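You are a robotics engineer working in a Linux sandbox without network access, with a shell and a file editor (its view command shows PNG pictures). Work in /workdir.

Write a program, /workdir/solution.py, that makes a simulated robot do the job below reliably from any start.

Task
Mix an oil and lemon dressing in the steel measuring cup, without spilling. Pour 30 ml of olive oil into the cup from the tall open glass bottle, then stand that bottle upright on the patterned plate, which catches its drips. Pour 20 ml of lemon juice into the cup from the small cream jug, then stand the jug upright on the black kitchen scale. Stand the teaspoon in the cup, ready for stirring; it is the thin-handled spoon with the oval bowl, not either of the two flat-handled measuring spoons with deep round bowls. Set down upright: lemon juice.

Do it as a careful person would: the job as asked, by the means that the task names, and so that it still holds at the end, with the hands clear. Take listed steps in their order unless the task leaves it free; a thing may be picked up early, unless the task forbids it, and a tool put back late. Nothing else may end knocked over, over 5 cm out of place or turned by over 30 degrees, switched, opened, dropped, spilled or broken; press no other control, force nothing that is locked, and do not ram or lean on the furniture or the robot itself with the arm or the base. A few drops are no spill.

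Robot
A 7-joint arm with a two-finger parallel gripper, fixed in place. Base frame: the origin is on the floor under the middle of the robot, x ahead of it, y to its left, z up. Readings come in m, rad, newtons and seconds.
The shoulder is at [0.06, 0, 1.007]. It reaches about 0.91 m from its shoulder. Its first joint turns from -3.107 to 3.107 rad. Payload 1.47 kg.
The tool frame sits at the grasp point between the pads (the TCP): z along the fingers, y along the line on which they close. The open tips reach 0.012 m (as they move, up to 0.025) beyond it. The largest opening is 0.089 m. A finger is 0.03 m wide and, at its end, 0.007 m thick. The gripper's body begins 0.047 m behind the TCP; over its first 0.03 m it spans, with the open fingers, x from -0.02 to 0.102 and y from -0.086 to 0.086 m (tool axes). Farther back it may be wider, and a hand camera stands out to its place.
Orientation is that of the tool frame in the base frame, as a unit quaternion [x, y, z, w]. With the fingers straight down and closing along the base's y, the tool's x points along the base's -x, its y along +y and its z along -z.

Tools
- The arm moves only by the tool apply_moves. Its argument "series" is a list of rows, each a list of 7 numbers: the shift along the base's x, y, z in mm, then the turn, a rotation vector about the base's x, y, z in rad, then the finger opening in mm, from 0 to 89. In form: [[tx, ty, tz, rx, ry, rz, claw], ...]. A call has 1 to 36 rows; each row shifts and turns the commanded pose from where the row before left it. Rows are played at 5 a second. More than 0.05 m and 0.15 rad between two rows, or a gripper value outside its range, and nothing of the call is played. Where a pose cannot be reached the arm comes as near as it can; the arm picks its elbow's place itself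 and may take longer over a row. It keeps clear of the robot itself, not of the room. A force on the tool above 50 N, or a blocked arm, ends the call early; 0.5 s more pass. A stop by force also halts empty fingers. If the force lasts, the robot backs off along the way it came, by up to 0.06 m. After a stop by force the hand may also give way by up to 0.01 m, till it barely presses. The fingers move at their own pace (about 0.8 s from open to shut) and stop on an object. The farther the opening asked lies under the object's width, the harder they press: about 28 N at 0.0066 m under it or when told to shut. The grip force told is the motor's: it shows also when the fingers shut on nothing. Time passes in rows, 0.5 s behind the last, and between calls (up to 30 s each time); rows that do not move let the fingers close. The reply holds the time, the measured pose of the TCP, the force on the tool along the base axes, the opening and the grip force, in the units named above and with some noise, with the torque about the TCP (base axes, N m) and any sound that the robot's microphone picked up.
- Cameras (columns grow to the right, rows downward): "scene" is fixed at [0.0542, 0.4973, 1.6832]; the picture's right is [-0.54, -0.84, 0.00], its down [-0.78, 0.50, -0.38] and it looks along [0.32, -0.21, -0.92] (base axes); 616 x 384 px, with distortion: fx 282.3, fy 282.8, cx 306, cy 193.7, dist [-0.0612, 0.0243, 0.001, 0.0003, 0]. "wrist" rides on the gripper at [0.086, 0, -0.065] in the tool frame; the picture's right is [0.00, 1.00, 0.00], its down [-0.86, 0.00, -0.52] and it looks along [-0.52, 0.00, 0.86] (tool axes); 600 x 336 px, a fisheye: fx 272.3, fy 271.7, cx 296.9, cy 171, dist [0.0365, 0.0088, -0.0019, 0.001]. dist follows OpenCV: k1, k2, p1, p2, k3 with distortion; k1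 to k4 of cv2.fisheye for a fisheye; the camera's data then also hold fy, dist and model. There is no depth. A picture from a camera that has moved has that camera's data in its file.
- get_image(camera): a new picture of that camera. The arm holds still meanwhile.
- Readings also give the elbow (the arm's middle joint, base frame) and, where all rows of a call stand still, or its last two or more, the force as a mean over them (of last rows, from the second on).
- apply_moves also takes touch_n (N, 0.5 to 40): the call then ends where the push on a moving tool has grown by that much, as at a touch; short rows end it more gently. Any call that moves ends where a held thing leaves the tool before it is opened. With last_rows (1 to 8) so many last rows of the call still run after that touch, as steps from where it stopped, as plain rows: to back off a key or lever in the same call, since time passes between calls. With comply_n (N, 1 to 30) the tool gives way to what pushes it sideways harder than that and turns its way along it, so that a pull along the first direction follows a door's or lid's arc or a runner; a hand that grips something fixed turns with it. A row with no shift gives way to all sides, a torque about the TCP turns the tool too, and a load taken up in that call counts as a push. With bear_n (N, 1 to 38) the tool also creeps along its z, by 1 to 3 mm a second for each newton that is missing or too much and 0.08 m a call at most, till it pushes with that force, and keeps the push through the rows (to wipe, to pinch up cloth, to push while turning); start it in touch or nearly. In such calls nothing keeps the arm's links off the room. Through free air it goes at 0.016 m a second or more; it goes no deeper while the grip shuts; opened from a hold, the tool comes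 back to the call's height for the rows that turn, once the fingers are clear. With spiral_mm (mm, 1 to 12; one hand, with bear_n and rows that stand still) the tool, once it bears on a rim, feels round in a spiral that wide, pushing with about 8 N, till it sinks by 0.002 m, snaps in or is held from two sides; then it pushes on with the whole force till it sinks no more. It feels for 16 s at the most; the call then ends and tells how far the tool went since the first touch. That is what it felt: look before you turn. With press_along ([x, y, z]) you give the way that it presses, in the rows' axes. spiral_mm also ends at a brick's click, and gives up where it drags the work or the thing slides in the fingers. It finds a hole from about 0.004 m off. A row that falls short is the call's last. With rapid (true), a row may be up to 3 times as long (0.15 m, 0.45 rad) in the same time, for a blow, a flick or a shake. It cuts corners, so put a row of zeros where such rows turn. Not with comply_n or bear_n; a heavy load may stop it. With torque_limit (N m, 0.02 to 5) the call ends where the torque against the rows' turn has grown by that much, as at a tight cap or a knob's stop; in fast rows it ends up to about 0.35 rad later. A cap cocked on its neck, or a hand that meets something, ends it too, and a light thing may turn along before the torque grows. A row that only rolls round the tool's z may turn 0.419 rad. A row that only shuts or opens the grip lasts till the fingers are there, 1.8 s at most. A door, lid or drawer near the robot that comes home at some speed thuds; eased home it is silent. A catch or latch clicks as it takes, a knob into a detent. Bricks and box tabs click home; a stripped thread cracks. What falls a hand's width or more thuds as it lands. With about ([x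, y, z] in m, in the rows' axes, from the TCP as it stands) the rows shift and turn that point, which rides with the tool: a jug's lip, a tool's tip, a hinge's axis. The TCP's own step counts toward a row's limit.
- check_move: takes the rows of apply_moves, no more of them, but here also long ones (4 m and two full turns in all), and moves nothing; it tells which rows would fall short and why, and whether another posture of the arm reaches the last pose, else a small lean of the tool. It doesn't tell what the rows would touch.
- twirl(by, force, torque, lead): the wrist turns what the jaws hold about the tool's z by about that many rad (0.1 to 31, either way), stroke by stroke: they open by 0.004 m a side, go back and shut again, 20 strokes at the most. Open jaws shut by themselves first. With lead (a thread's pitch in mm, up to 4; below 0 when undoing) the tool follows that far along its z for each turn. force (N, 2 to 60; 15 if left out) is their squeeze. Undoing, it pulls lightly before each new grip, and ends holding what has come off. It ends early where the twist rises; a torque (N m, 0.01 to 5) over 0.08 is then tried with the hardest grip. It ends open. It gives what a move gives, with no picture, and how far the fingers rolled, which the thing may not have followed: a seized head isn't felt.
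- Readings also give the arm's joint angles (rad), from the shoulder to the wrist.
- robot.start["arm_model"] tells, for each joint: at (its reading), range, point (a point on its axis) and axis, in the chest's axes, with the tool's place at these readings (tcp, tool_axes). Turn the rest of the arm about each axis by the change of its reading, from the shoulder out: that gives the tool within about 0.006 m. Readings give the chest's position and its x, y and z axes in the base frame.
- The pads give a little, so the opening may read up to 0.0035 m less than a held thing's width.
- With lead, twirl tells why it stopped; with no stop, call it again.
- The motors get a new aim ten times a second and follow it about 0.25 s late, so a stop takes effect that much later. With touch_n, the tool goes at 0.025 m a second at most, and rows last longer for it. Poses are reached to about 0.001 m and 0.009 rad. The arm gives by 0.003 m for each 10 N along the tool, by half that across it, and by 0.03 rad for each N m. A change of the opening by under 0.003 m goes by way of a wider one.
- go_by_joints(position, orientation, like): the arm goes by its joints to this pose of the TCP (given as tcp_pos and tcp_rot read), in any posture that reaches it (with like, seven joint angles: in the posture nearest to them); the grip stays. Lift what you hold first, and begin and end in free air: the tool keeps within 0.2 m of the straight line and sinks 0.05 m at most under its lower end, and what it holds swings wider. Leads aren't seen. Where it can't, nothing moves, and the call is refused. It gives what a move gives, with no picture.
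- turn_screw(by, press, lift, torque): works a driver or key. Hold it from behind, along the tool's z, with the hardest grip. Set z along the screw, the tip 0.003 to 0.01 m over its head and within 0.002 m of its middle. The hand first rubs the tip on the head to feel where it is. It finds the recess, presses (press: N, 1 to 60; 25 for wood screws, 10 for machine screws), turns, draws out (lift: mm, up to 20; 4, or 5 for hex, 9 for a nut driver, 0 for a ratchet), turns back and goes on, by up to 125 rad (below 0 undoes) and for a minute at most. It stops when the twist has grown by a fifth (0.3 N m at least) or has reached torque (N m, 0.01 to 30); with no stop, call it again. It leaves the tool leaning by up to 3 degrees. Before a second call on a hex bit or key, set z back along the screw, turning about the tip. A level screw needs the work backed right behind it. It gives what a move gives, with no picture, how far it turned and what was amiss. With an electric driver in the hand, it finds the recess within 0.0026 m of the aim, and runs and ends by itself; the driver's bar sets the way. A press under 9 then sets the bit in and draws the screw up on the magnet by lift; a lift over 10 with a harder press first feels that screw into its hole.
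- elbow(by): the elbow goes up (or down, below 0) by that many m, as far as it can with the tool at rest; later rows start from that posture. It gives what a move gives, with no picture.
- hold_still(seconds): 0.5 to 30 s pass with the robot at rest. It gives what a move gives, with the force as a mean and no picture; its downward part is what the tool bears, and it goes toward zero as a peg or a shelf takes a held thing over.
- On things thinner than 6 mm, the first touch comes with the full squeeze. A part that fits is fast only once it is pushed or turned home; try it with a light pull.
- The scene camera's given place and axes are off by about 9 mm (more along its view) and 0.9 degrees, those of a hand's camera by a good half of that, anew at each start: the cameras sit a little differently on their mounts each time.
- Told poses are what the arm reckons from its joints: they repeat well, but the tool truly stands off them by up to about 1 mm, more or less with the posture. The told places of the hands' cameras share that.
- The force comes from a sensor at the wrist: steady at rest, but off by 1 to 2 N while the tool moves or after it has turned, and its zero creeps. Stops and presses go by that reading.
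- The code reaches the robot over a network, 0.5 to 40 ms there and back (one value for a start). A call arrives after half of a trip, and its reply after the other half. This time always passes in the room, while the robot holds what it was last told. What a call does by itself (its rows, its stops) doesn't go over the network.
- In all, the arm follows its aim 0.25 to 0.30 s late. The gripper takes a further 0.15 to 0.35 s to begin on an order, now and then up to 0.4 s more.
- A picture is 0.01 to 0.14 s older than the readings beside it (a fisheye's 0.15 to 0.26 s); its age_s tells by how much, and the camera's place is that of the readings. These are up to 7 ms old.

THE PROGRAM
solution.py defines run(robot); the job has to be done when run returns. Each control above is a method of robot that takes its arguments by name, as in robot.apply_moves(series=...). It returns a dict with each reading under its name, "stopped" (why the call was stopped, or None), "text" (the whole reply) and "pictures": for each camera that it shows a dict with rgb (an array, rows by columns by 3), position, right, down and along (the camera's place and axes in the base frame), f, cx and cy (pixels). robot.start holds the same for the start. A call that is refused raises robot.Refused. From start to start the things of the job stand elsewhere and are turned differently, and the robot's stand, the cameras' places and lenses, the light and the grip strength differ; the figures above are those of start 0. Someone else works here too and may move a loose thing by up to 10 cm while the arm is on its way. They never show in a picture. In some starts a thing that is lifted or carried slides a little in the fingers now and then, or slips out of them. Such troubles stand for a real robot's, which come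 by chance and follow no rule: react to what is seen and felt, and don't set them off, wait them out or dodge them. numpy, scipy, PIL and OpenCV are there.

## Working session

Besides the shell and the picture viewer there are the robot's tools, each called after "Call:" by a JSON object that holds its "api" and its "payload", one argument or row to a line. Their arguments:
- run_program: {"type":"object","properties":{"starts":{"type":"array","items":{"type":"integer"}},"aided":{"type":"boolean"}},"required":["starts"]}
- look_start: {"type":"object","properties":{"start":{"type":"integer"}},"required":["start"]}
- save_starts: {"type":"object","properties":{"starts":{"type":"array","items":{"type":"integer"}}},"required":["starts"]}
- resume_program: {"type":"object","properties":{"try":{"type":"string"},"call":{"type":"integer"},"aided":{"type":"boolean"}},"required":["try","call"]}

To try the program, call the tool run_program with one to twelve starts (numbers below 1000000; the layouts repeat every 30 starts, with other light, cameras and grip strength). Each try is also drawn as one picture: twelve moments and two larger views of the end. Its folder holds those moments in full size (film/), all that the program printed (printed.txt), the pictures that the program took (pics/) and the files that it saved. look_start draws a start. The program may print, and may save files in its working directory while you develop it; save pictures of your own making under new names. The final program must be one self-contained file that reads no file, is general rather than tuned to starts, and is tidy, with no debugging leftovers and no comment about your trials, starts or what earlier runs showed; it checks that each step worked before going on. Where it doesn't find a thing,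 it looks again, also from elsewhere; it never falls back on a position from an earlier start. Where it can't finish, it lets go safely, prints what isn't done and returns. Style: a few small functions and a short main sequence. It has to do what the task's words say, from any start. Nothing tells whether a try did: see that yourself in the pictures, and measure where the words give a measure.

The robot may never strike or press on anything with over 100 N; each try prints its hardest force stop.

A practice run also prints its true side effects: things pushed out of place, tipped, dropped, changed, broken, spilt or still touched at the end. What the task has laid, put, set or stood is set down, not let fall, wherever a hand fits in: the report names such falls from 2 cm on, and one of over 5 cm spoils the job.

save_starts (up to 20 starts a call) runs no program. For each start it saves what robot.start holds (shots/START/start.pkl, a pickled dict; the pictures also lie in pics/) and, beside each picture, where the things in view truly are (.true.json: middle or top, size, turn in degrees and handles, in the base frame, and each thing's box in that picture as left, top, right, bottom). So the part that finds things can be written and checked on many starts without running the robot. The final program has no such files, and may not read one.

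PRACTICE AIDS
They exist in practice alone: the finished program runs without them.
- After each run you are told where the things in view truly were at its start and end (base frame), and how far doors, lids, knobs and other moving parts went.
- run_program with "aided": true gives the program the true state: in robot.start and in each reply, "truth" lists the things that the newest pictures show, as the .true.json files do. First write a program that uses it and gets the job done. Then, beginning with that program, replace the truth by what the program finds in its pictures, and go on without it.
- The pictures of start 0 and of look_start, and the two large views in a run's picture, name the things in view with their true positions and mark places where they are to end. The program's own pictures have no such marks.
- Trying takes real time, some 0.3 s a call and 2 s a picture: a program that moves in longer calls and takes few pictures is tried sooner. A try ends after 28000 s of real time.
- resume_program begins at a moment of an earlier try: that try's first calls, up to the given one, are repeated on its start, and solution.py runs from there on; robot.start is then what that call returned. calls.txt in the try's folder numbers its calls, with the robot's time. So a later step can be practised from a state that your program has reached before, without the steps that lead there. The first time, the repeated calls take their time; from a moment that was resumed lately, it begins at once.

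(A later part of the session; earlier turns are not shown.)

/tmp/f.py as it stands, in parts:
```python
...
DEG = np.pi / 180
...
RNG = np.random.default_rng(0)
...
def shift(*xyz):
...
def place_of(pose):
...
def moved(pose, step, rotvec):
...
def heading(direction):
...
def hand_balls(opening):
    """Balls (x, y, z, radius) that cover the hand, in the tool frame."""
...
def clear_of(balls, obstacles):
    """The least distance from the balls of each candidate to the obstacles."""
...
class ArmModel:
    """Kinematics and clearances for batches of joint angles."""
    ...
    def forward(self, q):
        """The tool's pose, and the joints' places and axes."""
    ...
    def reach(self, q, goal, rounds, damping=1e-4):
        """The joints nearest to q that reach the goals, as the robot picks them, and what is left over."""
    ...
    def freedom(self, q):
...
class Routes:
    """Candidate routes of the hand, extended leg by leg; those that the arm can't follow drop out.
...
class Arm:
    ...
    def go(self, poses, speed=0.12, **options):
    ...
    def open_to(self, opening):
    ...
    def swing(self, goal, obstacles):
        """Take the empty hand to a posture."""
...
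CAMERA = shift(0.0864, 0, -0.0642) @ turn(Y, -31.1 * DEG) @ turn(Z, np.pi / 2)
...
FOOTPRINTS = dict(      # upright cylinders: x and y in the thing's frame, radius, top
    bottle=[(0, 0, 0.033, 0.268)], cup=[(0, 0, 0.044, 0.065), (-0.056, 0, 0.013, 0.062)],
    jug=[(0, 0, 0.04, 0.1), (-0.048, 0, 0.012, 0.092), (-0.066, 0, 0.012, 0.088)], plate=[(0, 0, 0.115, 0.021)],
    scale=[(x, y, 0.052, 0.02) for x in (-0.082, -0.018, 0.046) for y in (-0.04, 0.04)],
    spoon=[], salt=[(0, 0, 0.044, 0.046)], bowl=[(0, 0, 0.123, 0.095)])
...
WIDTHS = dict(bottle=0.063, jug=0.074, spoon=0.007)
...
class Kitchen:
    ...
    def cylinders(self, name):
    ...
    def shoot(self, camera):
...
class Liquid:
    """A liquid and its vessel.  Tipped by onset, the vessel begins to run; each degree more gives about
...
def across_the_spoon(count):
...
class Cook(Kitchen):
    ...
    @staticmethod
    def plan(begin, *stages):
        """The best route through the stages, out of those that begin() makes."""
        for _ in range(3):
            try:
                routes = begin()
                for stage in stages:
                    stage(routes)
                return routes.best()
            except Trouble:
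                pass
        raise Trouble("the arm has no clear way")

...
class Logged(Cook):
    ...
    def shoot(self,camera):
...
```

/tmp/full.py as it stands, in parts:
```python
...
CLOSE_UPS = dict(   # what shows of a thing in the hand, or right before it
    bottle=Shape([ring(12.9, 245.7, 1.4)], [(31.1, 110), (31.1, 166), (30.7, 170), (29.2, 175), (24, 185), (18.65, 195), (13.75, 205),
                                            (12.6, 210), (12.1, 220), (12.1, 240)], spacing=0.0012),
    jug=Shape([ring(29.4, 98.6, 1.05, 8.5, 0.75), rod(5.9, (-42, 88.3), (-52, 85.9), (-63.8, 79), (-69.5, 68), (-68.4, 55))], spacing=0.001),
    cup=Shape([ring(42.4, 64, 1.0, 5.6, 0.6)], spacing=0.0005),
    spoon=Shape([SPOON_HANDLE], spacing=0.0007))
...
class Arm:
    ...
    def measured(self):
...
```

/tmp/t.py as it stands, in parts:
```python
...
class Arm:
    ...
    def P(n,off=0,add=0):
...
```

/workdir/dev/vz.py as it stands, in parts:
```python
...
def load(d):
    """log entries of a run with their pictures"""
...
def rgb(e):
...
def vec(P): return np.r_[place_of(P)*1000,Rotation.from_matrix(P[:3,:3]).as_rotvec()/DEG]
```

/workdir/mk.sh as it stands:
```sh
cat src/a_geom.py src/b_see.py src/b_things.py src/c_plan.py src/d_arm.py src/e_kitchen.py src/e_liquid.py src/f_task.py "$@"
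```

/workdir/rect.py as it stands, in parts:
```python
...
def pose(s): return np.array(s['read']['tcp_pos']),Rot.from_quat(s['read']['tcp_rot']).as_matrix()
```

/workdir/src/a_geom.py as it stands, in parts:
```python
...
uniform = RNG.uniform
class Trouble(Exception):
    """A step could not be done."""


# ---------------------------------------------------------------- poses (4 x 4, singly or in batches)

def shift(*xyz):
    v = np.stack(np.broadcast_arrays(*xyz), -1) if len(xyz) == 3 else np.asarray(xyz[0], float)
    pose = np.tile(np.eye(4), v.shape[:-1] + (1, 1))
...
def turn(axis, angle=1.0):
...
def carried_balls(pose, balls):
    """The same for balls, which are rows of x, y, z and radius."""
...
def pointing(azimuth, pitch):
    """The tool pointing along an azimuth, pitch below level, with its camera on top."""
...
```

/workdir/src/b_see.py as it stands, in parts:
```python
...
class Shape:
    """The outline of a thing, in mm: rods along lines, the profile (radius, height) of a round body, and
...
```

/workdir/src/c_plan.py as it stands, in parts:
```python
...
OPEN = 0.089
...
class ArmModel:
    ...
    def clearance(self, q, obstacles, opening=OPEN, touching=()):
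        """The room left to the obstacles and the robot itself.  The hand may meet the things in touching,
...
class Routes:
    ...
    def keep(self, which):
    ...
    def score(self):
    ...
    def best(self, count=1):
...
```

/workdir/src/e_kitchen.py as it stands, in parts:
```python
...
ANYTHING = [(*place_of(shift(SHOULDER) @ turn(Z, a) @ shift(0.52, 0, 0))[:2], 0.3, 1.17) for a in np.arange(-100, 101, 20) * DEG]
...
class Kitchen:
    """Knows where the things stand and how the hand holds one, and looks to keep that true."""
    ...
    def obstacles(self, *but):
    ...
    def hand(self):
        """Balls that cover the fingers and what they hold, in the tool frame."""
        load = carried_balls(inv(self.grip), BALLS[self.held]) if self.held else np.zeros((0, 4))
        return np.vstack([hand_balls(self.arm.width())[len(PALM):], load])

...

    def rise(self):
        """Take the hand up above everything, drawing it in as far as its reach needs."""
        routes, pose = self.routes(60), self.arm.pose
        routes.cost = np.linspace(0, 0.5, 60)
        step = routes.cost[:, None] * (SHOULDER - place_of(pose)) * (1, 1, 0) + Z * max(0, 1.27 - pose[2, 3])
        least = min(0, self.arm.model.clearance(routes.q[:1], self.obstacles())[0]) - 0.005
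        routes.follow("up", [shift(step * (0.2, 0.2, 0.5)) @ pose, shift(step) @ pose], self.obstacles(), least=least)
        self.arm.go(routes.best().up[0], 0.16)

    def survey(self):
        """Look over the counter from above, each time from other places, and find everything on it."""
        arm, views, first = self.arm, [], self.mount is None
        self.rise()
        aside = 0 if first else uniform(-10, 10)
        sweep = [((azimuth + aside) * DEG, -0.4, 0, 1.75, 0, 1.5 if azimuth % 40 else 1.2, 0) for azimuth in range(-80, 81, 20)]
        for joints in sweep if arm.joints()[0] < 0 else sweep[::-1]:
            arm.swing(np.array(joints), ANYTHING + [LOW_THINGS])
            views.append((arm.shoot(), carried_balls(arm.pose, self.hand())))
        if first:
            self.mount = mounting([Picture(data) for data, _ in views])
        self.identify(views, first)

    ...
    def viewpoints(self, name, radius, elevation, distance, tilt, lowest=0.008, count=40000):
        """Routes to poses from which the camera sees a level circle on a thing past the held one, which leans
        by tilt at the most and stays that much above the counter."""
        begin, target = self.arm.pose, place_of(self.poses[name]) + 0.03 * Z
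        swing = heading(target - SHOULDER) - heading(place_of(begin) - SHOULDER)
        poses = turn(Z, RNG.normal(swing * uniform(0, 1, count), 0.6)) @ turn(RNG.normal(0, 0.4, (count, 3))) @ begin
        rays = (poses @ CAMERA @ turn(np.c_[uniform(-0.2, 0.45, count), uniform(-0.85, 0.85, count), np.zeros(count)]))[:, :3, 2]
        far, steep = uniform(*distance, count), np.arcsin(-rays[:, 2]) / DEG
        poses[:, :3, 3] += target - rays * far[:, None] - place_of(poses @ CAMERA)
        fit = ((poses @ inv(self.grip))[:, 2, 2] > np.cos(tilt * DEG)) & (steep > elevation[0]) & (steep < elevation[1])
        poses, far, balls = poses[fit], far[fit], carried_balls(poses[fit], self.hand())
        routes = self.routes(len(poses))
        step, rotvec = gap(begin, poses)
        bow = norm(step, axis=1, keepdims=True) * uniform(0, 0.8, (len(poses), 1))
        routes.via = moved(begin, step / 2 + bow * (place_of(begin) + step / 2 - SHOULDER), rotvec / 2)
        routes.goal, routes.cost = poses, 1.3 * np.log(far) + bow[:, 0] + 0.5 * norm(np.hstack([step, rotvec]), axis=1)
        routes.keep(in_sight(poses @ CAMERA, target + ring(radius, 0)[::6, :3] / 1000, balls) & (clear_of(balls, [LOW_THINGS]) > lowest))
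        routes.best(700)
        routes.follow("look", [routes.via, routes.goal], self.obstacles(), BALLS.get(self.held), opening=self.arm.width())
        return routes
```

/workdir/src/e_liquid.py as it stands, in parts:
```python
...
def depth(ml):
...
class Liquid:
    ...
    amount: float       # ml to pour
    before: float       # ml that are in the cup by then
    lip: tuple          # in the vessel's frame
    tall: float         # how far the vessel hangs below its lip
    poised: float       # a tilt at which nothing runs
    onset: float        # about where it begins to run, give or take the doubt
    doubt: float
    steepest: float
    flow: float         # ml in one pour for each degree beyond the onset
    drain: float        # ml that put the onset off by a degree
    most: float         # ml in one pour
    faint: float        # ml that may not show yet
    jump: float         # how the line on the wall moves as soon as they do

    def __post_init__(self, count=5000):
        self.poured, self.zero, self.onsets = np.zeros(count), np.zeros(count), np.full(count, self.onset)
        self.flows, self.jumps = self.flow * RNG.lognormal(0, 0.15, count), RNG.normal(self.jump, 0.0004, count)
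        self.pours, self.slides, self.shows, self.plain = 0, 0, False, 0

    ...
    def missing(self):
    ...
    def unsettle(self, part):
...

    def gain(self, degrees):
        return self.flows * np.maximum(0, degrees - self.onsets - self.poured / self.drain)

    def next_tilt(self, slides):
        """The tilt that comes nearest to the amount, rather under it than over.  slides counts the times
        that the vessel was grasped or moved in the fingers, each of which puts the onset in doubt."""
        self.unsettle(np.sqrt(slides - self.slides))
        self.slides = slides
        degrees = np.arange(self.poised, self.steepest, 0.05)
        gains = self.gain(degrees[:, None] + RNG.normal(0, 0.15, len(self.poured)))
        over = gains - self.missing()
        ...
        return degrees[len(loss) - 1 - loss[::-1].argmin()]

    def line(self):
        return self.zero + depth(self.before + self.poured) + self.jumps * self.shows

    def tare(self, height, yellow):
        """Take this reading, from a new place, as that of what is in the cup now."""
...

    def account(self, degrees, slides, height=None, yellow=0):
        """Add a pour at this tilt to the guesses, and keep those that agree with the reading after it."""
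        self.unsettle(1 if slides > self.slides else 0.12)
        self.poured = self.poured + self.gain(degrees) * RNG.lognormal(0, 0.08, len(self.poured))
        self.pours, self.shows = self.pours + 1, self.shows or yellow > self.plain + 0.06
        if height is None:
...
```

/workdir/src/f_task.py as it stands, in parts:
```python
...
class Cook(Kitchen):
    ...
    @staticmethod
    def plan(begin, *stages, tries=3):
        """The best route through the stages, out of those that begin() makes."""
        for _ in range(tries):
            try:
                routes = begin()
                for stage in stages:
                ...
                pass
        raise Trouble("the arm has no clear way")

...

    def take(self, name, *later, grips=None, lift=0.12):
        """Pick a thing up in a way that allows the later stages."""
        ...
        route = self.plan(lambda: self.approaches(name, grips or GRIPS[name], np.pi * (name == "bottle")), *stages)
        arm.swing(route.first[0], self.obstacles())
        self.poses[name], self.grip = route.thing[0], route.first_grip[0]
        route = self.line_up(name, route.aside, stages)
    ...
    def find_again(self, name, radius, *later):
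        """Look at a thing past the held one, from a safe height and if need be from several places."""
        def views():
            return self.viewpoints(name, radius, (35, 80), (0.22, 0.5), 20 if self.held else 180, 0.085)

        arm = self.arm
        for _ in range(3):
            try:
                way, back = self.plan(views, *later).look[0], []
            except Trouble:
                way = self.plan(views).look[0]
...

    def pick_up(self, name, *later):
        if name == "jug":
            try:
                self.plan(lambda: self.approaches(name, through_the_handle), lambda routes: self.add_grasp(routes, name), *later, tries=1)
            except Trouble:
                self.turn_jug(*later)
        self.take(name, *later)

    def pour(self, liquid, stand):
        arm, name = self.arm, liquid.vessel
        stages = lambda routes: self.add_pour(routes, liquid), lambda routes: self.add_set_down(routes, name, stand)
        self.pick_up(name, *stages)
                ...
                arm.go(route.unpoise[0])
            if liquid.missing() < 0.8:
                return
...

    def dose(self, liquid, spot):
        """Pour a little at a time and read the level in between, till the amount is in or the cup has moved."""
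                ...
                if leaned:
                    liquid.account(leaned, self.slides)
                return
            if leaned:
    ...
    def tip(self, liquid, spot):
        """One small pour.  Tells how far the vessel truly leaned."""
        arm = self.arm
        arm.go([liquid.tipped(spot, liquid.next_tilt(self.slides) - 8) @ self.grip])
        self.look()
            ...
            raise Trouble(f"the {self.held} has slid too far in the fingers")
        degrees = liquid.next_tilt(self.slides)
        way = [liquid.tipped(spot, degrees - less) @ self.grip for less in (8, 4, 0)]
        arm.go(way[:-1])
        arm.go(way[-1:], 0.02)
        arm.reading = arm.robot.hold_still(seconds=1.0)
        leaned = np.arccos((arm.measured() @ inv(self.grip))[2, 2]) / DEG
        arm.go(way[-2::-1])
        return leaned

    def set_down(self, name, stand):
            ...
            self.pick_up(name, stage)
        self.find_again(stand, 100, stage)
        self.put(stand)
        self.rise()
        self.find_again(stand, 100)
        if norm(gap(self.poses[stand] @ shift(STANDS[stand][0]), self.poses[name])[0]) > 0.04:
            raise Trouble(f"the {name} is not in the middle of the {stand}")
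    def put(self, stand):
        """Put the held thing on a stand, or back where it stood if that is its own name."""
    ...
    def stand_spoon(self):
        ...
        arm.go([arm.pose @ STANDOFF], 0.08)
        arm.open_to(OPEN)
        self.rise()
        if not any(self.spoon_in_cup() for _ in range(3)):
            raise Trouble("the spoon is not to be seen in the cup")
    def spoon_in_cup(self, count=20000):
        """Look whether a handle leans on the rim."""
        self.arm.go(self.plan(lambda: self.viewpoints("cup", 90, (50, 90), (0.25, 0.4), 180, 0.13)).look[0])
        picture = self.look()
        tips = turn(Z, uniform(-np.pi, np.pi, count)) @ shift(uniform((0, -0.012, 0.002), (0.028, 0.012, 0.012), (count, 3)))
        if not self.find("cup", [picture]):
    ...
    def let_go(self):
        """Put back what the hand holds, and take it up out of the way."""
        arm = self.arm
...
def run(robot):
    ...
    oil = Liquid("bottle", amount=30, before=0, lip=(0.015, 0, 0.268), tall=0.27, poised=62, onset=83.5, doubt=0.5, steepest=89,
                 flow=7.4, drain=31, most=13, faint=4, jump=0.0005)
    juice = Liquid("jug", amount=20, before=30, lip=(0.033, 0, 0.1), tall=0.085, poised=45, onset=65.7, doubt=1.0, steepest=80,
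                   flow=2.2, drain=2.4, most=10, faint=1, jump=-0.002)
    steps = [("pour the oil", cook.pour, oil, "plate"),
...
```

```bash
cd /workdir && python3 - <<'E'
s=open('src/f_task.py').read()
s=s.replace("liquid.account(leaned, self.slides)\n","liquid.account(leaned, 1)\n")
s=s.replace("liquid.next_tilt(self.slides) - 8","liquid.next_tilt() - 9").replace("        degrees = liquid.next_tilt(self.slides)\n","        liquid.unsettle(np.sqrt(self.slides))\n        degrees, self.slides = liquid.next_tilt(), 0\n")
open('src/f_task.py','w').write(s)
s=open('src/e_liquid.py').read()
s=s.replace("self.pours, self.slides, self.shows, self.plain = 0, 0, False, 0","self.pours, self.shows, self.plain = 0, False, 0")
a=s.index('    def next_tilt'); b=s.index('        degrees = np.arange(self.poised')
s=s[:a]+'''    def next_tilt(self):
        """The tilt that comes nearest to the amount, rather under it than over."""
'''+s[b:]
s=s.replace("degrees, slides, height","degrees, slid, height").replace("1 if slides > self.slides else 0.12","1 if slid else 0.12")
open('src/e_liquid.py','w').write(s)
E
cat > dev/fake.py <<'E'

# kinematic stand-in for the robot with stubbed perception: python3 /tmp/f.py START...
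import json,sys,pickle,traceback
np.set_printoptions(precision=3, suppress=True, linewidth=170)
class Fake:
    class Refused(Exception): pass
    def __init__(s,S):
        s.start=pickle.load(open(f'shots/{S}/start.pkl','rb')); s.m=ArmModel(s.start); s.q=np.array([s.start['joint angles']]); s.pose=s.m.forward(s.q)[0][0]; s.t=0; s.w=0.089; s.calls=0; s.pics=0
        DB=pickle.load(open('dev/db.pkl','rb')); d=[d for d in DB if d[:3] in('012','013','014') and int(d[9:])%30==int(S)%30][0]
        s.true=dict(DB[d][-1]['true']); sc=s.true['scale']; s.true['bowl']=sc@shift(-0.185,-0.47,0); s.true.setdefault('salt',sc@shift(0,-0.24,0)); s.V=dict(bottle=0,jug=0)
    def read(s,stopped=None):
        s.calls+=1; P=s.m.forward(s.q)[0][0]
        return {'tcp_pos':place_of(P),'tcp_rot':Rotation.from_matrix(P[:3,:3]).as_quat(),'joint angles':s.q[0],'gripper_width':s.w,'gripper_force':28,'stopped':stopped,'clock':round(s.t,1),'text':'','ft_force':[0,0,0]}
    def apply_moves(s,series,touch_n=None):
        assert 1<=len(series)<=36; c=s.cook; stop=None
        for r in series:
            r=np.array(r); assert norm(r[:3])<=50 and norm(r[3:6])<=0.15,r
            s.pose=moved(s.pose,r[:3]/1000,r[3:6]); s.q,e=s.m.reach(s.q,s.pose[None],3); s.t+=0.2
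            if touch_n==3 and c.held and traceback.extract_stack()[-4].name=='let_down' and (s.pose@inv(c.grip))[2,3]<s.restz: stop='touch'; break
        s.w=r[6]/1000
        if s.w==0: s.w=WIDTHS[c.held or min(WIDTHS,key=lambda n:norm((place_of(c.poses[n])-place_of(s.pose@inv(c.grip)))))]
        s.t+=0.5
        return s.read(stop)
    def go_by_joints(s,position,orientation,like):
        s.t+=0.5+np.abs(s.q-like).max()/0.7; s.q=np.array([like]); s.pose=s.m.forward(s.q)[0][0]; return s.read()
    def hold_still(s,seconds):
        s.t+=seconds+0.5; c=s.cook; n=c.held; tilt=np.arccos((s.pose@inv(c.grip))[2,2])/DEG; on,fl,dr=dict(bottle=(83.8,7,31),jug=(66.5,2.2,2.4))[n]
        s.V[n]+=fl*max(0,tilt-on-s.V[n]/dr); return s.read()
    def get_image(s,camera): s.pics+=1; s.t+=.4; return {'pictures':{camera:None}}
Base=Cook
class Cook(Base):
    def __init__(s,r): super().__init__(r); r.cook=s; s.r=r; s.mount=np.eye(4); global R; R=r
    def look(s): s.arm.shoot()
    def note_hold(s,name): s.held,s.firm,s.slides=name,True,1
    def identify(s,v,f):
        if not s.poses: s.poses=dict(s.r.true)
        else: print('   RESURVEY')
    def find(s,name,pictures): s.poses[name]=shift(*RNG.normal(0,.0015,2),0)@s.poses[name]; return True
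    def let_down(s,rest,h): s.r.restz=rest[2,3]; super().let_down(rest,h)
    def turn_jug(s,*a): print('   TURN'); super().turn_jug(*a)
def read_level(p,c):
    o,j=R.V['bottle'],R.V['jug']; return depth(o+j)+.0005*(o>2)-.002*(j>.3)+RNG.normal(0,.00025),.1*(o>2)+.15*(j>.3)
CLOSE_UPS['cup'].settle=lambda p,c,*a,**k:(c,.7); CLOSE_UPS['spoon'].pick=lambda *a:(None,.7)
if __name__=='__main__':
    time.sleep=lambda t:None
    pl=Base.plan; LEGS=[]; fo=Routes.follow
    def follow(s,name,*a,**k): LEGS.append((name,len(s))); fo(s,name,*a,**k)
    Routes.follow=follow
    def plan(*a,**k):
        t=time.time(); who='/'.join(f.name for f in traceback.extract_stack()[-3:-1])
        try: r=pl(*a,**k)
        except Trouble: print('   PLAN FAIL',who,LEGS[-4:]); raise
        finally: T[who]=T.get(who,0)+time.time()-t
        if hasattr(r,'first_grip') and r.freedom[0]<.25: print('   ',who,'free %.2f cost %.2f'%(r.freedom[0],r.cost[0]))
        if 'dose' in who: ray=place_of(R.cook.poses['cup'])+.01*Z-place_of(r.goal[0]@CAMERA); VW.append('%.0f/%.0f'%(norm(ray)*1000,np.arcsin(-ray[2]/norm(ray))/DEG))
        return r
    Cook.plan=staticmethod(plan); _p=print
    def print(*a):
        if not str(a[0]).startswith('Poured'): _p(*a)
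    for S in sys.argv[1:]:
        f=Fake(S); t=time.time(); T={}; VW=[]; run(f); print('END',S,'robot %.0f s, %d calls, %d pics, cpu %.0f'%(f.t,f.calls,f.pics,time.time()-t),'%.1f %.1f'%tuple(f.V.values()),*VW); sys.stdout.flush()
    print({k:round(v,1) for k,v in T.items()})
E
sh mk.sh dev/fake.py > /tmp/f.py; export OMP_NUM_THREADS=1; (timeout 560 python3 /tmp/f.py 0 1 2 3 4 5 6 > /tmp/a.txt 2>&1 & timeout 560 python3 /tmp/f.py 7 8 9 10 11 12 13 > /tmp/b.txt 2>&1; wait); cat /tmp/a.txt /tmp/b.txt
```

```text
END 0 robot 306 s, 162 calls, 55 pics, cpu 45 29.8 19.3 204/61 211/61
END 1 robot 312 s, 165 calls, 55 pics, cpu 48 30.4 19.4 210/54 206/51
    pour/pick_up free 0.14 cost 2.13
END 2 robot 314 s, 168 calls, 55 pics, cpu 47 29.9 19.1 223/57 218/61
Trouble: the arm has no clear way.
Trouble: the arm has no clear way.
Trouble: the arm has no clear way.
Trouble: the arm has no clear way.
Trouble: the arm has no clear way.
Trouble: the arm has no clear way.
Not done: stand the jug on the scale; stand the teaspoon in the cup.
END 3 robot 220 s, 113 calls, 42 pics, cpu 32 30.4 18.5 203/57 198/56
   PLAN FAIL pour/pick_up [('leave', 493), ('up', 60), ('look', 700), ('before', 821)]
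   TURN
END 4 robot 346 s, 184 calls, 63 pics, cpu 48 29.9 19.8 213/58 222/59
   PLAN FAIL pour/pick_up [('leave', 480), ('up', 60), ('look', 700), ('before', 1475)]
   TURN
    stand_spoon/take free 0.20 cost 1.52
END 5 robot 298 s, 155 calls, 55 pics, cpu 46 29.1 20.1 213/56 215/56
   PLAN FAIL set_down/find_again [('look', 79), ('look', 36), ('look', 30), ('look', 48)]
   PLAN FAIL set_down/find_again [('look', 48), ('look', 42), ('look', 41), ('look', 29)]
Trouble: the arm has no clear way.
   RESURVEY
END 6 robot 388 s, 206 calls, 72 pics, cpu 45 30.6 19.5 204/61 205/56
{'pick_up/take': 8.5, 'take/line_up': 7.2, 'pour/find_again': 4.6, 'attempt/pour': 4.0, 'pour/dose': 0.4, 'set_down/find_again': 4.1, 'let_go/put': 1.5, 'set_down/put': 2.2, 'pour/pick_up': 3.5, 'stand_spoon/take': 2.6, 'stand_spoon/find_again': 2.4, 'attempt/stand_spoon': 1.7, '<genexpr>/spoon_in_cup': 0.3}
END 7 robot 308 s, 162 calls, 53 pics, cpu 46 30.4 19.4 195/59 208/56
END 8 robot 272 s, 140 calls, 49 pics, cpu 45 29.8 18.5 186/59 207/57
    pour/pick_up free 0.15 cost 3.33
    pick_up/take free 0.16 cost 3.34
   PLAN FAIL take/line_up [('before', 1), ('grasp', 1), ('before', 1), ('grasp', 1)]
Trouble: the arm has no clear way.
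   RESURVEY
    pour/pick_up free 0.19 cost 2.37
    pick_up/take free 0.21 cost 3.25
END 9 robot 315 s, 167 calls, 61 pics, cpu 50 29.5 18.7 187/58 203/53
   PLAN FAIL pour/pick_up [('lift', 2), ('to_cup', 1500), ('poise', 218), ('pour', 147)]
   TURN
END 10 robot 343 s, 179 calls, 61 pics, cpu 49 28.9 19.1 202/51 217/60
   PLAN FAIL pour/pick_up [('lift', 8), ('to_cup', 1500), ('poise', 351), ('pour', 118)]
   TURN
END 11 robot 333 s, 172 calls, 61 pics, cpu 48 29.8 19.0 199/55 213/56
END 12 robot 267 s, 142 calls, 49 pics, cpu 48 30.1 19.9 210/59 202/57
END 13 robot 301 s, 155 calls, 53 pics, cpu 43 28.5 18.9 189/59 221/59
{'pick_up/take': 6.3, 'take/line_up': 6.6, 'pour/find_again': 5.8, 'attempt/pour': 5.0, 'pour/dose': 0.4, 'set_down/find_again': 4.2, 'set_down/put': 2.2, 'pour/pick_up': 2.8, 'stand_spoon/take': 3.0, 'stand_spoon/find_again': 2.5, 'attempt/stand_spoon': 2.0, '<genexpr>/spoon_in_cup': 0.3}
```

```bash
cd /workdir && python3 - <<'E'
s=open('src/e_kitchen.py').read()
a=s.index('    def rise'); b=s.index('        if first:\n            self.mount = mounting')
s=s[:a]+'''    def look_over(self, name, count=1500):
        """A picture of a thing from above, taken with the empty hand."""
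        model, here = self.arm.model, np.tile(self.arm.joints(), (count, 1))
        cameras = pointing(uniform(-np.pi, np.pi, count), uniform(60, 90, count) * DEG) @ turn(Z, uniform(0, np.pi, count))
        poses = shift(place_of(self.poses[name])) @ cameras @ shift(0, 0, -uniform(0.3, 0.42, count)) @ inv(CAMERA)
        q, error = model.reach(here, poses, 20, 1e-3)
        routes = Routes(model, q, cost=norm(q - here, axis=1))
        routes.keep((error < 1e-3) & (model.freedom(q) > 0.15) & (model.clearance(q, self.obstacles()) > 0.05))
        self.arm.swing(routes.best().q[0], self.obstacles())
        return self.look()

    def survey(self):
        """Look over the counter from above, each time from other places, and find everything on it."""
        arm, views, first = self.arm, [], self.mount is None
        aside = 0 if first else uniform(-10, 10)
        sweep = [((azimuth + aside) * DEG, -0.4, 0, 1.75, 0, 1.5 if azimuth % 40 else 1.2, 0) for azimuth in range(-80, 81, 20)]
        for joints in sweep if arm.joints()[0] < 0 else sweep[::-1]:
            arm.swing(np.array(joints), self.obstacles() + ([] if "bottle" in self.poses else ANYTHING))
            views.append((arm.shoot(), carried_balls(arm.pose, self.hand())))
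'''+s[b:]
s=s.replace("BALLS.get(self.held)","BALLS[self.held]")
s=s.replace("routes.cost = poses, 1.3 * np.log(far) + bow[:, 0]","routes.cost = poses, 1.3 * np.log(far) + bow[:, 0]")
open('src/e_kitchen.py','w').write(s)
s=open('src/f_task.py').read()
s=s.replace("(35, 80), (0.22, 0.5), 20 if self.held else 180, 0.085)","(28, 80), (0.22, 0.55), 20, 0.085)")
s=s.replace('''        self.find_again(stand, 100, stage)
        self.put(stand)
        self.rise()
        self.find_again(stand, 100)
''','''        self.find_again(stand, 85, stage)
        self.put(stand)
        if not any(self.find(stand, [self.look_over(stand)]) for _ in range(3)):
            raise Trouble(f"the {stand} is not to be seen")
''')
s=s.replace('''        arm.open_to(OPEN)
        self.rise()
        if not any(self.spoon''','''        arm.open_to(OPEN)
        if not any(self.spoon''')
s=s.replace('''        self.arm.go(self.plan(lambda: self.viewpoints("cup", 90, (50, 90), (0.25, 0.4), 180, 0.13)).look[0])
        picture = self.look()
''','''        picture = self.look_over("cup")
''')
s=s.replace('''        self.rise()
        arm.open_to(OPEN)
''','''        arm.open_to(OPEN)
''').replace("and take it up out of the way","and draw back from it")
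a=s.index('    def pick_up'); b=s.index('    def pour(')
s=s[:a]+'''    def pick_up(self, name, *later):
        """The same as take, but the jug is turned first if it stands awkwardly."""
        try:
            self.take(name, *later, worst=-2.2 if name == "jug" else -np.inf)
        except NoWay:
            if name != "jug" or self.held:
                raise
            self.turn_jug(*later)
            self.take(name, *later)

'''+s[b:]
s=s.replace("def take(self, name, *later, grips=None, lift=0.12):","def take(self, name, *later, grips=None, lift=0.12, worst=-np.inf):")
s=s.replace('''        arm.swing(route.first[0], self.obstacles())
''','''        route.keep(route.score() > worst)
        arm.swing(route.first[0], self.obstacles())
''')
s=s.replace("def plan(begin, *stages, tries=3):","def plan(begin, *stages):").replace("for _ in range(tries):\n            try:\n                routes","for _ in range(3):\n            try:\n                routes")
s=s.replace('''            except Trouble:
                pass
        raise Trouble("the arm has no clear way")''','''            except NoWay:
                pass
        raise NoWay''')
s=s.replace('''                way, back = self.plan(views, *later).look[0], []
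            except Trouble:''','''                way, back = self.plan(views, *later).look[0], []
            except NoWay:''')
open('src/f_task.py','w').write(s)
s=open('src/c_plan.py').read().replace('raise Trouble("the arm has no clear way")','raise NoWay'); open('src/c_plan.py','w').write(s)
s=open('src/a_geom.py').read().replace('''    """A step could not be done."""
''','''    """A step could not be done."""


class NoWay(Trouble):
    def __str__(self):
        return "the arm has no clear way"
'''); open('src/a_geom.py','w').write(s)
s=open('dev/fake.py').read().replace("r.freedom[0]<.25:","r.score()[0]<-1.5:"); open('dev/fake.py','w').write(s)
E
sh mk.sh dev/fake.py > /tmp/f.py; export OMP_NUM_THREADS=1; (timeout 570 python3 /tmp/f.py 3 6 9 14 15 16 17 18 19 20 > /tmp/a.txt 2>&1 & timeout 570 python3 /tmp/f.py 21 22 23 24 25 26 27 29 2 10 > /tmp/b.txt 2>&1; wait); cat /tmp/a.txt /tmp/b.txt | grep -v '^{'
```

```text
    pick_up/take free 0.43 cost 2.62
END 3 robot 265 s, 140 calls, 51 pics, cpu 40 29.3 20.1 195/61 208/55
Trouble: too little comes out of the bottle.
   RESURVEY
Trouble: too little comes out of the bottle.
   RESURVEY
Trouble: too little comes out of the bottle.
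   RESURVEY
Trouble: too little comes out of the bottle.
   RESURVEY
Trouble: too little comes out of the bottle.
   RESURVEY
Trouble: too little comes out of the bottle.
Not done: pour the oil; stand the bottle on the plate; pour the lemon juice; stand the jug on the scale; stand the teaspoon in the cup.
END 6 robot 670 s, 372 calls, 144 pics, cpu 83 27.4 0.0 197/58 219/58 250/58 219/59 207/54 202/56
    pick_up/take free 0.13 cost 2.85
   TURN
END 9 robot 282 s, 148 calls, 55 pics, cpu 45 28.3 19.3 217/55 199/60
END 14 robot 276 s, 146 calls, 53 pics, cpu 39 29.7 18.5 192/61 223/60
END 15 robot 430 s, 238 calls, 75 pics, cpu 38 29.1 19.5 200/51 191/59
   PLAN FAIL pick_up/take [('grasp', 1), ('before', 32), ('grasp', 2), ('before', 14)]
   TURN
END 16 robot 330 s, 178 calls, 61 pics, cpu 45 29.8 19.9 216/59 205/56
Trouble: too little comes out of the bottle.
   RESURVEY
Trouble: too little comes out of the bottle.
   RESURVEY
Trouble: too little comes out of the bottle.
   RESURVEY
Trouble: too little comes out of the bottle.
   RESURVEY
Trouble: too little comes out of the bottle.
   RESURVEY
Trouble: too little comes out of the bottle.
Not done: pour the oil; stand the bottle on the plate; pour the lemon juice; stand the jug on the scale; stand the teaspoon in the cup.
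END 17 robot 689 s, 378 calls, 144 pics, cpu 59 29.2 0.0 206/53 191/57 191/52 209/57 219/61 206/60
Trouble: too little comes out of the bottle.
   RESURVEY
Trouble: too little comes out of the bottle.
   RESURVEY
Trouble: too little comes out of the bottle.
   RESURVEY
Trouble: too little comes out of the bottle.
   RESURVEY
Trouble: too little comes out of the bottle.
   RESURVEY
Trouble: too little comes out of the bottle.
Not done: pour the oil; stand the bottle on the plate; pour the lemon juice; stand the jug on the scale; stand the teaspoon in the cup.
END 18 robot 658 s, 369 calls, 144 pics, cpu 74 29.0 0.0 191/54 232/59 195/54 201/60 209/57 191/58
    pick_up/take free 0.39 cost 3.36
   TURN
END 19 robot 359 s, 200 calls, 67 pics, cpu 51 29.9 18.5 211/55 226/60
END 20 robot 270 s, 143 calls, 51 pics, cpu 41 30.5 19.3 200/58 197/53
Trouble: too little comes out of the bottle.
   RESURVEY
Trouble: too little comes out of the bottle.
   RESURVEY
Trouble: too little comes out of the bottle.
   RESURVEY
Trouble: too little comes out of the bottle.
   RESURVEY
Trouble: too little comes out of the bottle.
   RESURVEY
Trouble: too little comes out of the bottle.
Not done: pour the oil; stand the bottle on the plate; pour the lemon juice; stand the jug on the scale; stand the teaspoon in the cup.
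END 21 robot 665 s, 368 calls, 144 pics, cpu 76 28.5 0.0 196/57 220/56 212/58 197/55 206/52 199/51
   PLAN FAIL pick_up/take [('before', 1446), ('grasp', 18), ('lift', 12), ('to_cup', 1500)]
   TURN
END 22 robot 280 s, 148 calls, 55 pics, cpu 46 28.6 19.5 216/60 204/56
Trouble: too little comes out of the bottle.
   RESURVEY
Trouble: too little comes out of the bottle.
   RESURVEY
Trouble: too little comes out of the bottle.
   RESURVEY
Trouble: too little comes out of the bottle.
   RESURVEY
Trouble: too little comes out of the bottle.
   RESURVEY
Trouble: too little comes out of the bottle.
Not done: pour the oil; stand the bottle on the plate; pour the lemon juice; stand the jug on the scale; stand the teaspoon in the cup.
END 23 robot 684 s, 369 calls, 144 pics, cpu 70 29.0 0.0 196/57 207/58 207/55 189/54 207/52 205/55
END 24 robot 332 s, 178 calls, 61 pics, cpu 39 28.9 18.6 212/59 215/53
    pick_up/take free 0.16 cost 3.20
   TURN
END 25 robot 281 s, 151 calls, 55 pics, cpu 47 28.1 19.3 196/58 221/59
END 26 robot 285 s, 147 calls, 51 pics, cpu 35 29.7 19.8 212/56 216/60
    pick_up/take free 0.10 cost 2.59
   TURN
   PLAN FAIL stand_spoon/take [('before', 1462), ('grasp', 1438), ('before', 1520), ('grasp', 1489)]
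Trouble: the arm has no clear way.
   RESURVEY
   PLAN FAIL stand_spoon/take [('before', 1487), ('grasp', 1457), ('before', 1480), ('grasp', 1449)]
Trouble: the arm has no clear way.
   RESURVEY
   PLAN FAIL stand_spoon/take [('before', 1472), ('grasp', 1438), ('before', 1522), ('grasp', 1496)]
Trouble: the arm has no clear way.
   RESURVEY
   PLAN FAIL stand_spoon/take [('before', 1512), ('grasp', 1478), ('before', 1463), ('grasp', 1426)]
Trouble: the arm has no clear way.
   RESURVEY
   PLAN FAIL stand_spoon/take [('before', 1521), ('grasp', 1483), ('before', 1491), ('grasp', 1456)]
Trouble: the arm has no clear way.
   RESURVEY
   PLAN FAIL stand_spoon/take [('before', 1532), ('grasp', 1503), ('before', 1473), ('grasp', 1436)]
Trouble: the arm has no clear way.
Not done: stand the teaspoon in the cup.
END 27 robot 341 s, 196 calls, 98 pics, cpu 48 29.2 18.3 222/60 215/57
    pick_up/take free 0.15 cost 2.81
   TURN
END 29 robot 323 s, 173 calls, 61 pics, cpu 49 29.4 19.1 219/52 222/52
    pick_up/take free 0.38 cost 2.63
END 2 robot 299 s, 163 calls, 57 pics, cpu 44 29.9 19.1 214/60 196/52
   PLAN FAIL pick_up/take [('lift', 1), ('to_cup', 1500), ('poise', 123), ('pour', 118)]
   TURN
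    stand_spoon/take free 0.38 cost 2.83
END 10 robot 406 s, 219 calls, 71 pics, cpu 50 29.3 19.6 192/53 177/60
```

```bash
cd /workdir && cat > /tmp/d.py <<'E'
exec(open('/tmp/f.py').read().replace("__name__=='__main__'","0"))
for S in (27,10,5):
    f=Fake(S); c=Cook(f); c.poses=dict(f.true); sc=c.poses['scale']
    print({n:(place_of(inv(sc)@P)[:2]*1000).round().tolist() for n,P in c.poses.items()}, heading((inv(sc)@c.poses['spoon'])[:3,0])/DEG)
    c.poses['jug']=sc@shift(.01,0,.018); c.poses['bottle']=c.poses['plate']
    g,cost=across_the_spoon(2000); B=carried_balls(c.poses['spoon']@g,hand_balls(.018))
    for n in c.poses:
        if FOOTPRINTS[n]: r=clear_of(B,c.cylinders(n)); print('  ',n,'%.3f %.3f'%(r.max(),r[cost<1].max()),end='')
    print()
E
python3 /tmp/d.py
cat > /tmp/s.py <<'E'
for f in ('a_geom','b_see','e_liquid'): exec(open(f'/workdir/src/{f}.py').read())
import sys
def nt(self,q,lo):
    degrees=np.arange(self.onset-12,self.steepest,0.05); gains=self.gain(degrees[:,None]+RNG.normal(0,.15,len(self.poured)))
    want=min(self.missing()+.3,self.most); p=np.percentile(gains,[50,q],axis=1)
    return degrees[np.argmax(np.r_[((p[1]>want)&(p[0]>lo*want))[:-1],True])]
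Liquid.__post_init__.__defaults__=(1000,)
for q,lo,tol in ((85,.4,1.0),(75,.4,1.0),(75,.4,1.3),(65,.5,1.0)):
  out=''
  for kind in 0,1:
    R=[]
    for t in range(60):
        L=Liquid('b',30,0,0,0,62,83.5,.5,89,7.4,31,13,4,.0005) if kind==0 else Liquid('j',20,30,0,0,45,65.7,1,80,2.2,2.4,10,1,-.002)
        on=L.onset+RNG.normal(0,L.doubt); fl=L.flow*RNG.lognormal(0,.15); V=0; L.tare(depth(L.before)+RNG.normal(0,.0002),0); L.unsettle(1)
        while L.missing()>tol and L.pours<20:
            if t%2 and uniform()<.3: on+=RNG.normal(0,L.doubt*1.3); L.unsettle(1)
            d=nt(L,q,lo)+RNG.normal(0,.2); V+=fl*max(0,d+RNG.normal(0,.05)-on-V/L.drain); sh=V>L.faint/2
            L.account(d,0,depth(L.before+V)+L.jump*sh+RNG.normal(0,.00025),.2*sh)
        R.append((V-L.amount,L.pours))
    R=np.array(R); out+=' | mean %.1f sd %.1f range %.1f..%.1f pours %.1f max %d'%(R[:,0].mean(),R[:,0].std(),R[:,0].min(),R[:,0].max(),R[:,1].mean(),R[:,1].max())
  print(q,lo,tol,out,flush=True)
E
python3 /tmp/s.py
```

```text
{'bottle': [-324.0, -246.0], 'cup': [-407.0, -103.0], 'jug': [-452.0, 324.0], 'plate': [-161.0, 224.0], 'scale': [0.0, 0.0], 'spoon': [-73.0, -280.0], 'bowl': [-185.0, -470.0], 'salt': [0.0, -240.0]} -103.0
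   bottle 0.390 0.385   cup 0.298 0.270   jug 0.157 0.153   plate 0.310 0.306   scale 0.099 0.097   bowl 0.150 0.130   salt 0.001 -0.003
{'bottle': [-478.0, -441.0], 'cup': [-551.0, -136.0], 'jug': [-404.0, 142.0], 'plate': [-207.0, 295.0], 'scale': [0.0, 0.0], 'spoon': [-117.0, -268.0], 'bowl': [-185.0, -470.0], 'salt': [0.0, -240.0]} 10.999999999999998
   bottle 0.519 0.492   cup 0.319 0.313   jug 0.278 0.257   plate 0.443 0.414   scale 0.200 0.193   bowl 0.044 0.016   salt 0.132 0.132
{'bottle': [-430.0, -305.0], 'cup': [-454.0, -45.0], 'jug': [-546.0, 208.0], 'plate': [-264.0, 171.0], 'scale': [0.0, 0.0], 'spoon': [-147.0, -157.0], 'bowl': [-185.0, -470.0], 'salt': [0.0, -240.0]} 176.00000000000003
   bottle 0.330 0.306   cup 0.333 0.314   jug 0.121 0.095   plate 0.248 0.236   scale 0.052 0.049   bowl 0.186 0.157   salt 0.043 0.039
85 0.4 1.0  | mean 0.5 sd 1.8 range -2.0..7.4 pours 4.1 max 10 | mean -0.1 sd 1.2 range -2.8..3.9 pours 3.3 max 6
75 0.4 1.0  | mean 0.7 sd 1.6 range -2.7..5.4 pours 3.8 max 7 | mean 0.2 sd 1.3 range -2.0..6.7 pours 2.9 max 5
75 0.4 1.3  | mean 0.9 sd 2.1 range -2.3..8.6 pours 3.6 max 7 | mean -0.3 sd 1.4 range -2.3..4.9 pours 2.8 max 4
65 0.5 1.0  | mean 1.2 sd 1.8 range -1.6..8.8 pours 3.6 max 11 | mean 0.3 sd 1.3 range -1.6..5.4 pours 2.6 max 4
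```

```bash
cd /workdir && grep -B3 -A2 hold_still runs/009_start4/calls.txt | head -14; grep -B3 -A2 hold_still runs/008_start1/calls.txt | head -7; cat > dev/t_id.py <<'E'
# identify on the logged surveys -> dev/found_K.pkl
exec(open('/workdir/dev/vz.py').read()); exec(open('src/d_arm.py').read()); exec(open('src/e_kitchen.py').read())
DB=pickle.load(open('dev/db.pkl','rb')); runs=[d for d in DB if d[:3] in('012','013','014')]; out={}
se=Shape.search; M=[]
def search(s,*a):
    r=se(s,*a); M.append(r[1]); return r
Shape.search=search
for d in runs[int(sys.argv[1])::2]:
    L=DB[d]; k=Kitchen.__new__(Kitchen); k.held=None; k.poses={}; k.mount=L[0]['mount']; T=L[-1]['true']; t=time.time(); M.clear(); s=''
    try: k.identify([(rgb(e),carried_balls(e['pose'],e['hand'])) for e in L[:9]],True)
    except Trouble as x: s=str(x)
    for n in k.poses:
        if n in T:
            v=vec(inv(T[n])@k.poses[n])
            if norm(v[:3])>7 or abs(v[5])>12 and n in('cup','jug','scale','spoon'): s+=' !!%s %.0fmm %.0fd'%(n,norm(v[:3]),v[5])
    print(d[9:],np.round(M,2),'salt',(place_of(inv(T['scale'])@k.poses['salt'])[:2]*1000).round() if 'salt' in k.poses else None,s,'%.0fs'%(time.time()-t),flush=True); out[int(d[9:])%30]=k.poses
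    for e in L: e.pop('rgb',0)
pickle.dump(out,open(f'dev/found_{sys.argv[1]}.pkl','wb'))
E
export OMP_NUM_THREADS=1; (python3 dev/t_id.py 0 > /tmp/a.txt 2>&1 & python3 dev/t_id.py 1 > /tmp/b.txt 2>&1; wait); cat /tmp/a.txt /tmp/b.txt
```

```text
31 53.9 s get_image
32 56.2 s apply_moves
33 58.0 s apply_moves
34 59.5 s hold_still
35 61.4 s apply_moves
36 63.0 s apply_moves
37 63.4 s get_image
38 65.7 s apply_moves
39 67.5 s apply_moves
40 69.0 s hold_still
41 70.9 s apply_moves
42 72.6 s apply_moves
43 73.0 s get_image
44 75.3 s apply_moves
41 72.5 s apply_moves
42 74.3 s apply_moves
43 76.2 s apply_moves
44 77.7 s hold_still
45 79.5 s apply_moves
46 81.6 s apply_moves
--
Still running in the background as job /tmp/bash_jobs.1000/d84c0fd2d34e (pid 6714).
```

```bash
cd /workdir && python3 - <<'E'
s=open('src/e_liquid.py').read()
s=s.replace('''    flow: float         # ml in one pour for each degree beyond the onset
    drain: float        # ml that put the onset off by a degree
''','''    drain: float        # ml that are free to run for each degree beyond the onset
    slowness: float     # seconds in which most of them do
''')
s=s.replace("self.flows, self.jumps = self.flow * RNG.lognormal(0, 0.15, count)","self.times, self.jumps = self.slowness * RNG.lognormal(0, 0.2, count)")
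a=s.index('    def gain('); b=s.index('    def line(')
s=s[:a]+'''    def gain(self, degrees, seconds):
        """What runs out while the vessel goes to a tilt, stays there so long and comes back."""
        return np.maximum(0, (degrees - self.onsets) * self.drain - self.poured) * (1 - np.exp(-(seconds + 0.8) / self.times))

    def choose(self, options, gains):
        """The first option that gives enough: likely under what is missing, but a good part of it."""
        want, (likely, high) = min(self.missing() + 0.3, self.most), np.percentile(gains, [50, 88], axis=1)
        return options[np.argmax(np.r_[((high > want) & (likely > 0.4 * want))[:-1], True])]

    def next_tilt(self):
        degrees = np.arange(self.poised, self.steepest, 0.05)
        return self.choose(degrees, self.gain(degrees[:, None], 0.3 + min(self.missing(), self.most) / 10))

    def next_stay(self, degrees):
        seconds = np.arange(0, 2.5, 0.05)
        return self.choose(seconds, self.gain(degrees, seconds[:, None]))

'''+s[b:]
s=s.replace("def account(self, degrees, slid,","def account(self, pour, slid,").replace("self.gain(degrees) * RNG","self.gain(*pour) * RNG").replace("Add a pour at this tilt to","Add a pour (tilt and stay) to")
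open('src/e_liquid.py','w').write(s)
s=open('src/f_task.py').read()
s=s.replace('''        arm.reading = arm.robot.hold_still(seconds=1.0)
        leaned = np.arccos((arm.measured() @ inv(self.grip))[2, 2]) / DEG
        arm.go(way[-2::-1])
        return leaned
''','''        degrees = np.arccos((arm.measured() @ inv(self.grip))[2, 2]) / DEG
        seconds = liquid.next_stay(degrees)
        time.sleep(seconds)
        arm.go(way[-2::-1])
        return degrees, seconds
''').replace("Tells how far the vessel truly leaned.","Tells how far the vessel truly leaned, and for how long.")
s=s.replace("flow=7.4, drain=31,","drain=31, slowness=8.4,").replace("flow=2.2, drain=2.4,","drain=2.4, slowness=0.9,").replace("missing() < 0.8","missing() < 1")
a=s.index('    def dose'); b=s.index('    def tip')
s=s[:a]+s[a:b].replace('leaned','pour')+s[b:]
open('src/f_task.py','w').write(s)
s=open('dev/fake.py').read()
a=s.index('    def hold_still'); b=s.index('    def get_image')
s=s[:a]+'''    def sleep(s,t):
        s.t+=t; c=s.cook; n=c.held
        if traceback.extract_stack()[-2].name!='tip': return
        tilt=np.arccos((s.pose@inv(c.grip))[2,2])/DEG; on,tau,dr=dict(bottle=(83.8,9,31),jug=(66.5,1,2.4))[n]
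        s.V[n]+=max(0,(tilt-on)*dr-s.V[n])*(1-np.exp(-(t+.8)/tau))
'''+s[b:]
s=s.replace("s.pics+=1; s.t+=.4;","s.pics+=1;").replace("    time.sleep=lambda t:None\n","").replace("f=Fake(S);","f=Fake(S); time.sleep=f.sleep;")
a=s.index("        DB=pickle"); b=s.index("s.V=dict")
s=s[:a]+"        s.true={**pickle.load(open('dev/found_0.pkl','rb')),**pickle.load(open('dev/found_1.pkl','rb'))}[int(S)%30]; "+s[b:]
open('dev/fake.py','w').write(s)
E
cat > /tmp/s.py <<'E'
for f in ('a_geom','b_see','e_liquid'): exec(open(f'/workdir/src/{f}.py').read())
Liquid.__post_init__.__defaults__=(1500,)
for kind in 0,1:
    R=[]
    for t in range(80):
        L=Liquid('b',30,0,0,0,62,83.5,.5,89,31,8.4,13,4,.0005) if kind==0 else Liquid('j',20,30,0,0,45,65.7,1,80,2.4,.9,10,1,-.002)
        on=L.onset+RNG.normal(0,L.doubt); tau=L.slowness*RNG.lognormal(0,.2); V=0; L.tare(depth(L.before)+RNG.normal(0,.0002),0); L.unsettle(1)
        while L.missing()>1 and L.pours<20:
            if t%2 and uniform()<.3: on+=RNG.normal(0,L.doubt*(.6+kind)); L.unsettle(1)
            d=L.next_tilt()+RNG.normal(0,.2); T=L.next_stay(d); V+=max(0,(d+RNG.normal(0,.05)-on)*L.drain-V)*(1-np.exp(-(T+.8)/tau)); sh=V>L.faint/2
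            L.account((d,T),0,depth(L.before+V)+L.jump*sh+RNG.normal(0,.00025),.2*sh)
        R.append((V-L.amount,L.pours))
    R=np.array(R); print('mean %.1f sd %.1f range %.1f..%.1f pours %.1f max %d'%(R[:,0].mean(),R[:,0].std(),R[:,0].min(),R[:,0].max(),R[:,1].mean(),R[:,1].max()))
E
OMP_NUM_THREADS=1 python3 /tmp/s.py
```

```text
mean 0.2 sd 1.0 range -2.3..2.6 pours 4.1 max 6
mean -0.0 sd 1.3 range -2.2..7.4 pours 3.1 max 5
```

```bash
cd /workdir && cat /tmp/a.txt /tmp/b.txt | cut -c1-130
```

```text
10 [0.7  0.7  0.58 0.5  0.56 0.51 0.66 0.33] salt [ -80. -189.]  43s
30 [0.62 0.66 0.5  0.63 0.46 0.41 0.43 0.46] salt [  26. -237.]  42s
32 [0.72 0.7  0.57 0.54 0.55 0.49 0.53 0.4 ] salt [ -32. -237.]  43s
35 [0.56 0.53 0.41 0.56 0.51 0.45 0.5  0.3 ] salt [ -81. -270.]  !!spoon 529mm 179d 40s
37 [0.66 0.42 0.42 0.39 0.43 0.47 0.54 0.29] salt [ -84. -280.]  !!scale 8mm -1d 40s
39 [0.69 0.52 0.49 0.62 0.44 0.43 0.59 0.42] salt [ -79. -195.]  !!scale 10mm -0d 41s
13 [0.58 0.46 0.3  0.58 0.51 0.51 0.51 0.33] salt [ -83. -149.]  !!plate 9mm 24d 43s
15 [0.57 0.59 0.46 0.53 0.46 0.53 0.39 0.36] salt [ -78. -159.]  41s
17 [0.71 0.62 0.54 0.44 0.58 0.59 0.73 0.48] salt [ -79. -198.]  40s
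19 [0.64 0.65 0.57 0.48 0.48 0.49 0.64 0.48] salt [-147. -235.]  44s
21 [0.75 0.76 0.61 0.55 0.51 0.46 0.54 0.44] salt [ -35. -235.]  44s
33 [0.76 0.67 0.6  0.61 0.51 0.48 0.68 0.5 ] salt [ -84. -293.]  43s
24 [0.56 0.37 0.37 0.54 0.5  0.41 0.52 0.38] salt [ -83. -168.]  !!scale 13mm 1d 43s
26 [0.63 0.54 0.49 0.53 0.5  0.46 0.5  0.4 ] salt [   5. -238.]  44s
29 [0.68 0.59 0.56 0.53 0.49 0.45 0.54 0.49] salt [ -80. -200.]  42s
11 [0.77 0.7  0.6  0.59 0.47 0.45 0.56 0.39] salt [ -32. -238.]  !!jug 2mm 150d 42s
31 [0.75 0.66 0.59 0.59 0.48 0.49 0.57 0.57] salt [  -6. -237.]  42s
34 [0.62 0.64 0.53 0.56 0.5  0.33 0.51 0.39] salt [  36. -237.]  39s
36 [0.63 0.55 0.49 0.5  0.49 0.52 0.6  0.41] salt [ -81. -160.]  !!plate 7mm 94d 41s
38 [0.74 0.6  0.58 0.65 0.55 0.5  0.57 0.49] salt [ -82. -182.]  40s
12 [0.71 0.72 0.56 0.48 0.37 0.53 0.43 0.48] salt [ -80. -165.]  44s
14 [0.76 0.74 0.63 0.66 0.56 0.48 0.51 0.54] salt [ -11. -237.]  42s
16 [0.76 0.75 0.63 0.49 0.51 0.56 0.6  0.48] salt [ -81. -154.]  42s
18 [0.63 0.6  0.5  0.52 0.51 0.5  0.48 0.33] salt [-143. -239.]  !!jug 0mm 159d 44s
20 [0.63 0.56 0.48 0.62 0.48 0.56 0.52 0.48] salt [ -86. -148.]  !!scale 8mm -1d !!plate 11mm 93d 42s
22 [0.72 0.7  0.56 0.56 0.48 0.4  0.62 0.3 ] salt [  40. -237.]  !!jug 3mm 149d !!spoon 579mm 170d 43s
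23 [0.59 0.43 0.43 0.5  0.42 0.44 0.49 0.44] salt [ -20. -237.]  !!scale 10mm -0d 45s
25 [0.56 0.55 0.36 0.5  0.45 0.53 0.4  0.46] salt [   1. -236.]  !!scale 9mm 0d !!cup 5mm -132d 42s
27 [0.66 0.67 0.54 0.54 0.52 0.49 0.46 0.46] salt [  24. -240.]  45s
```

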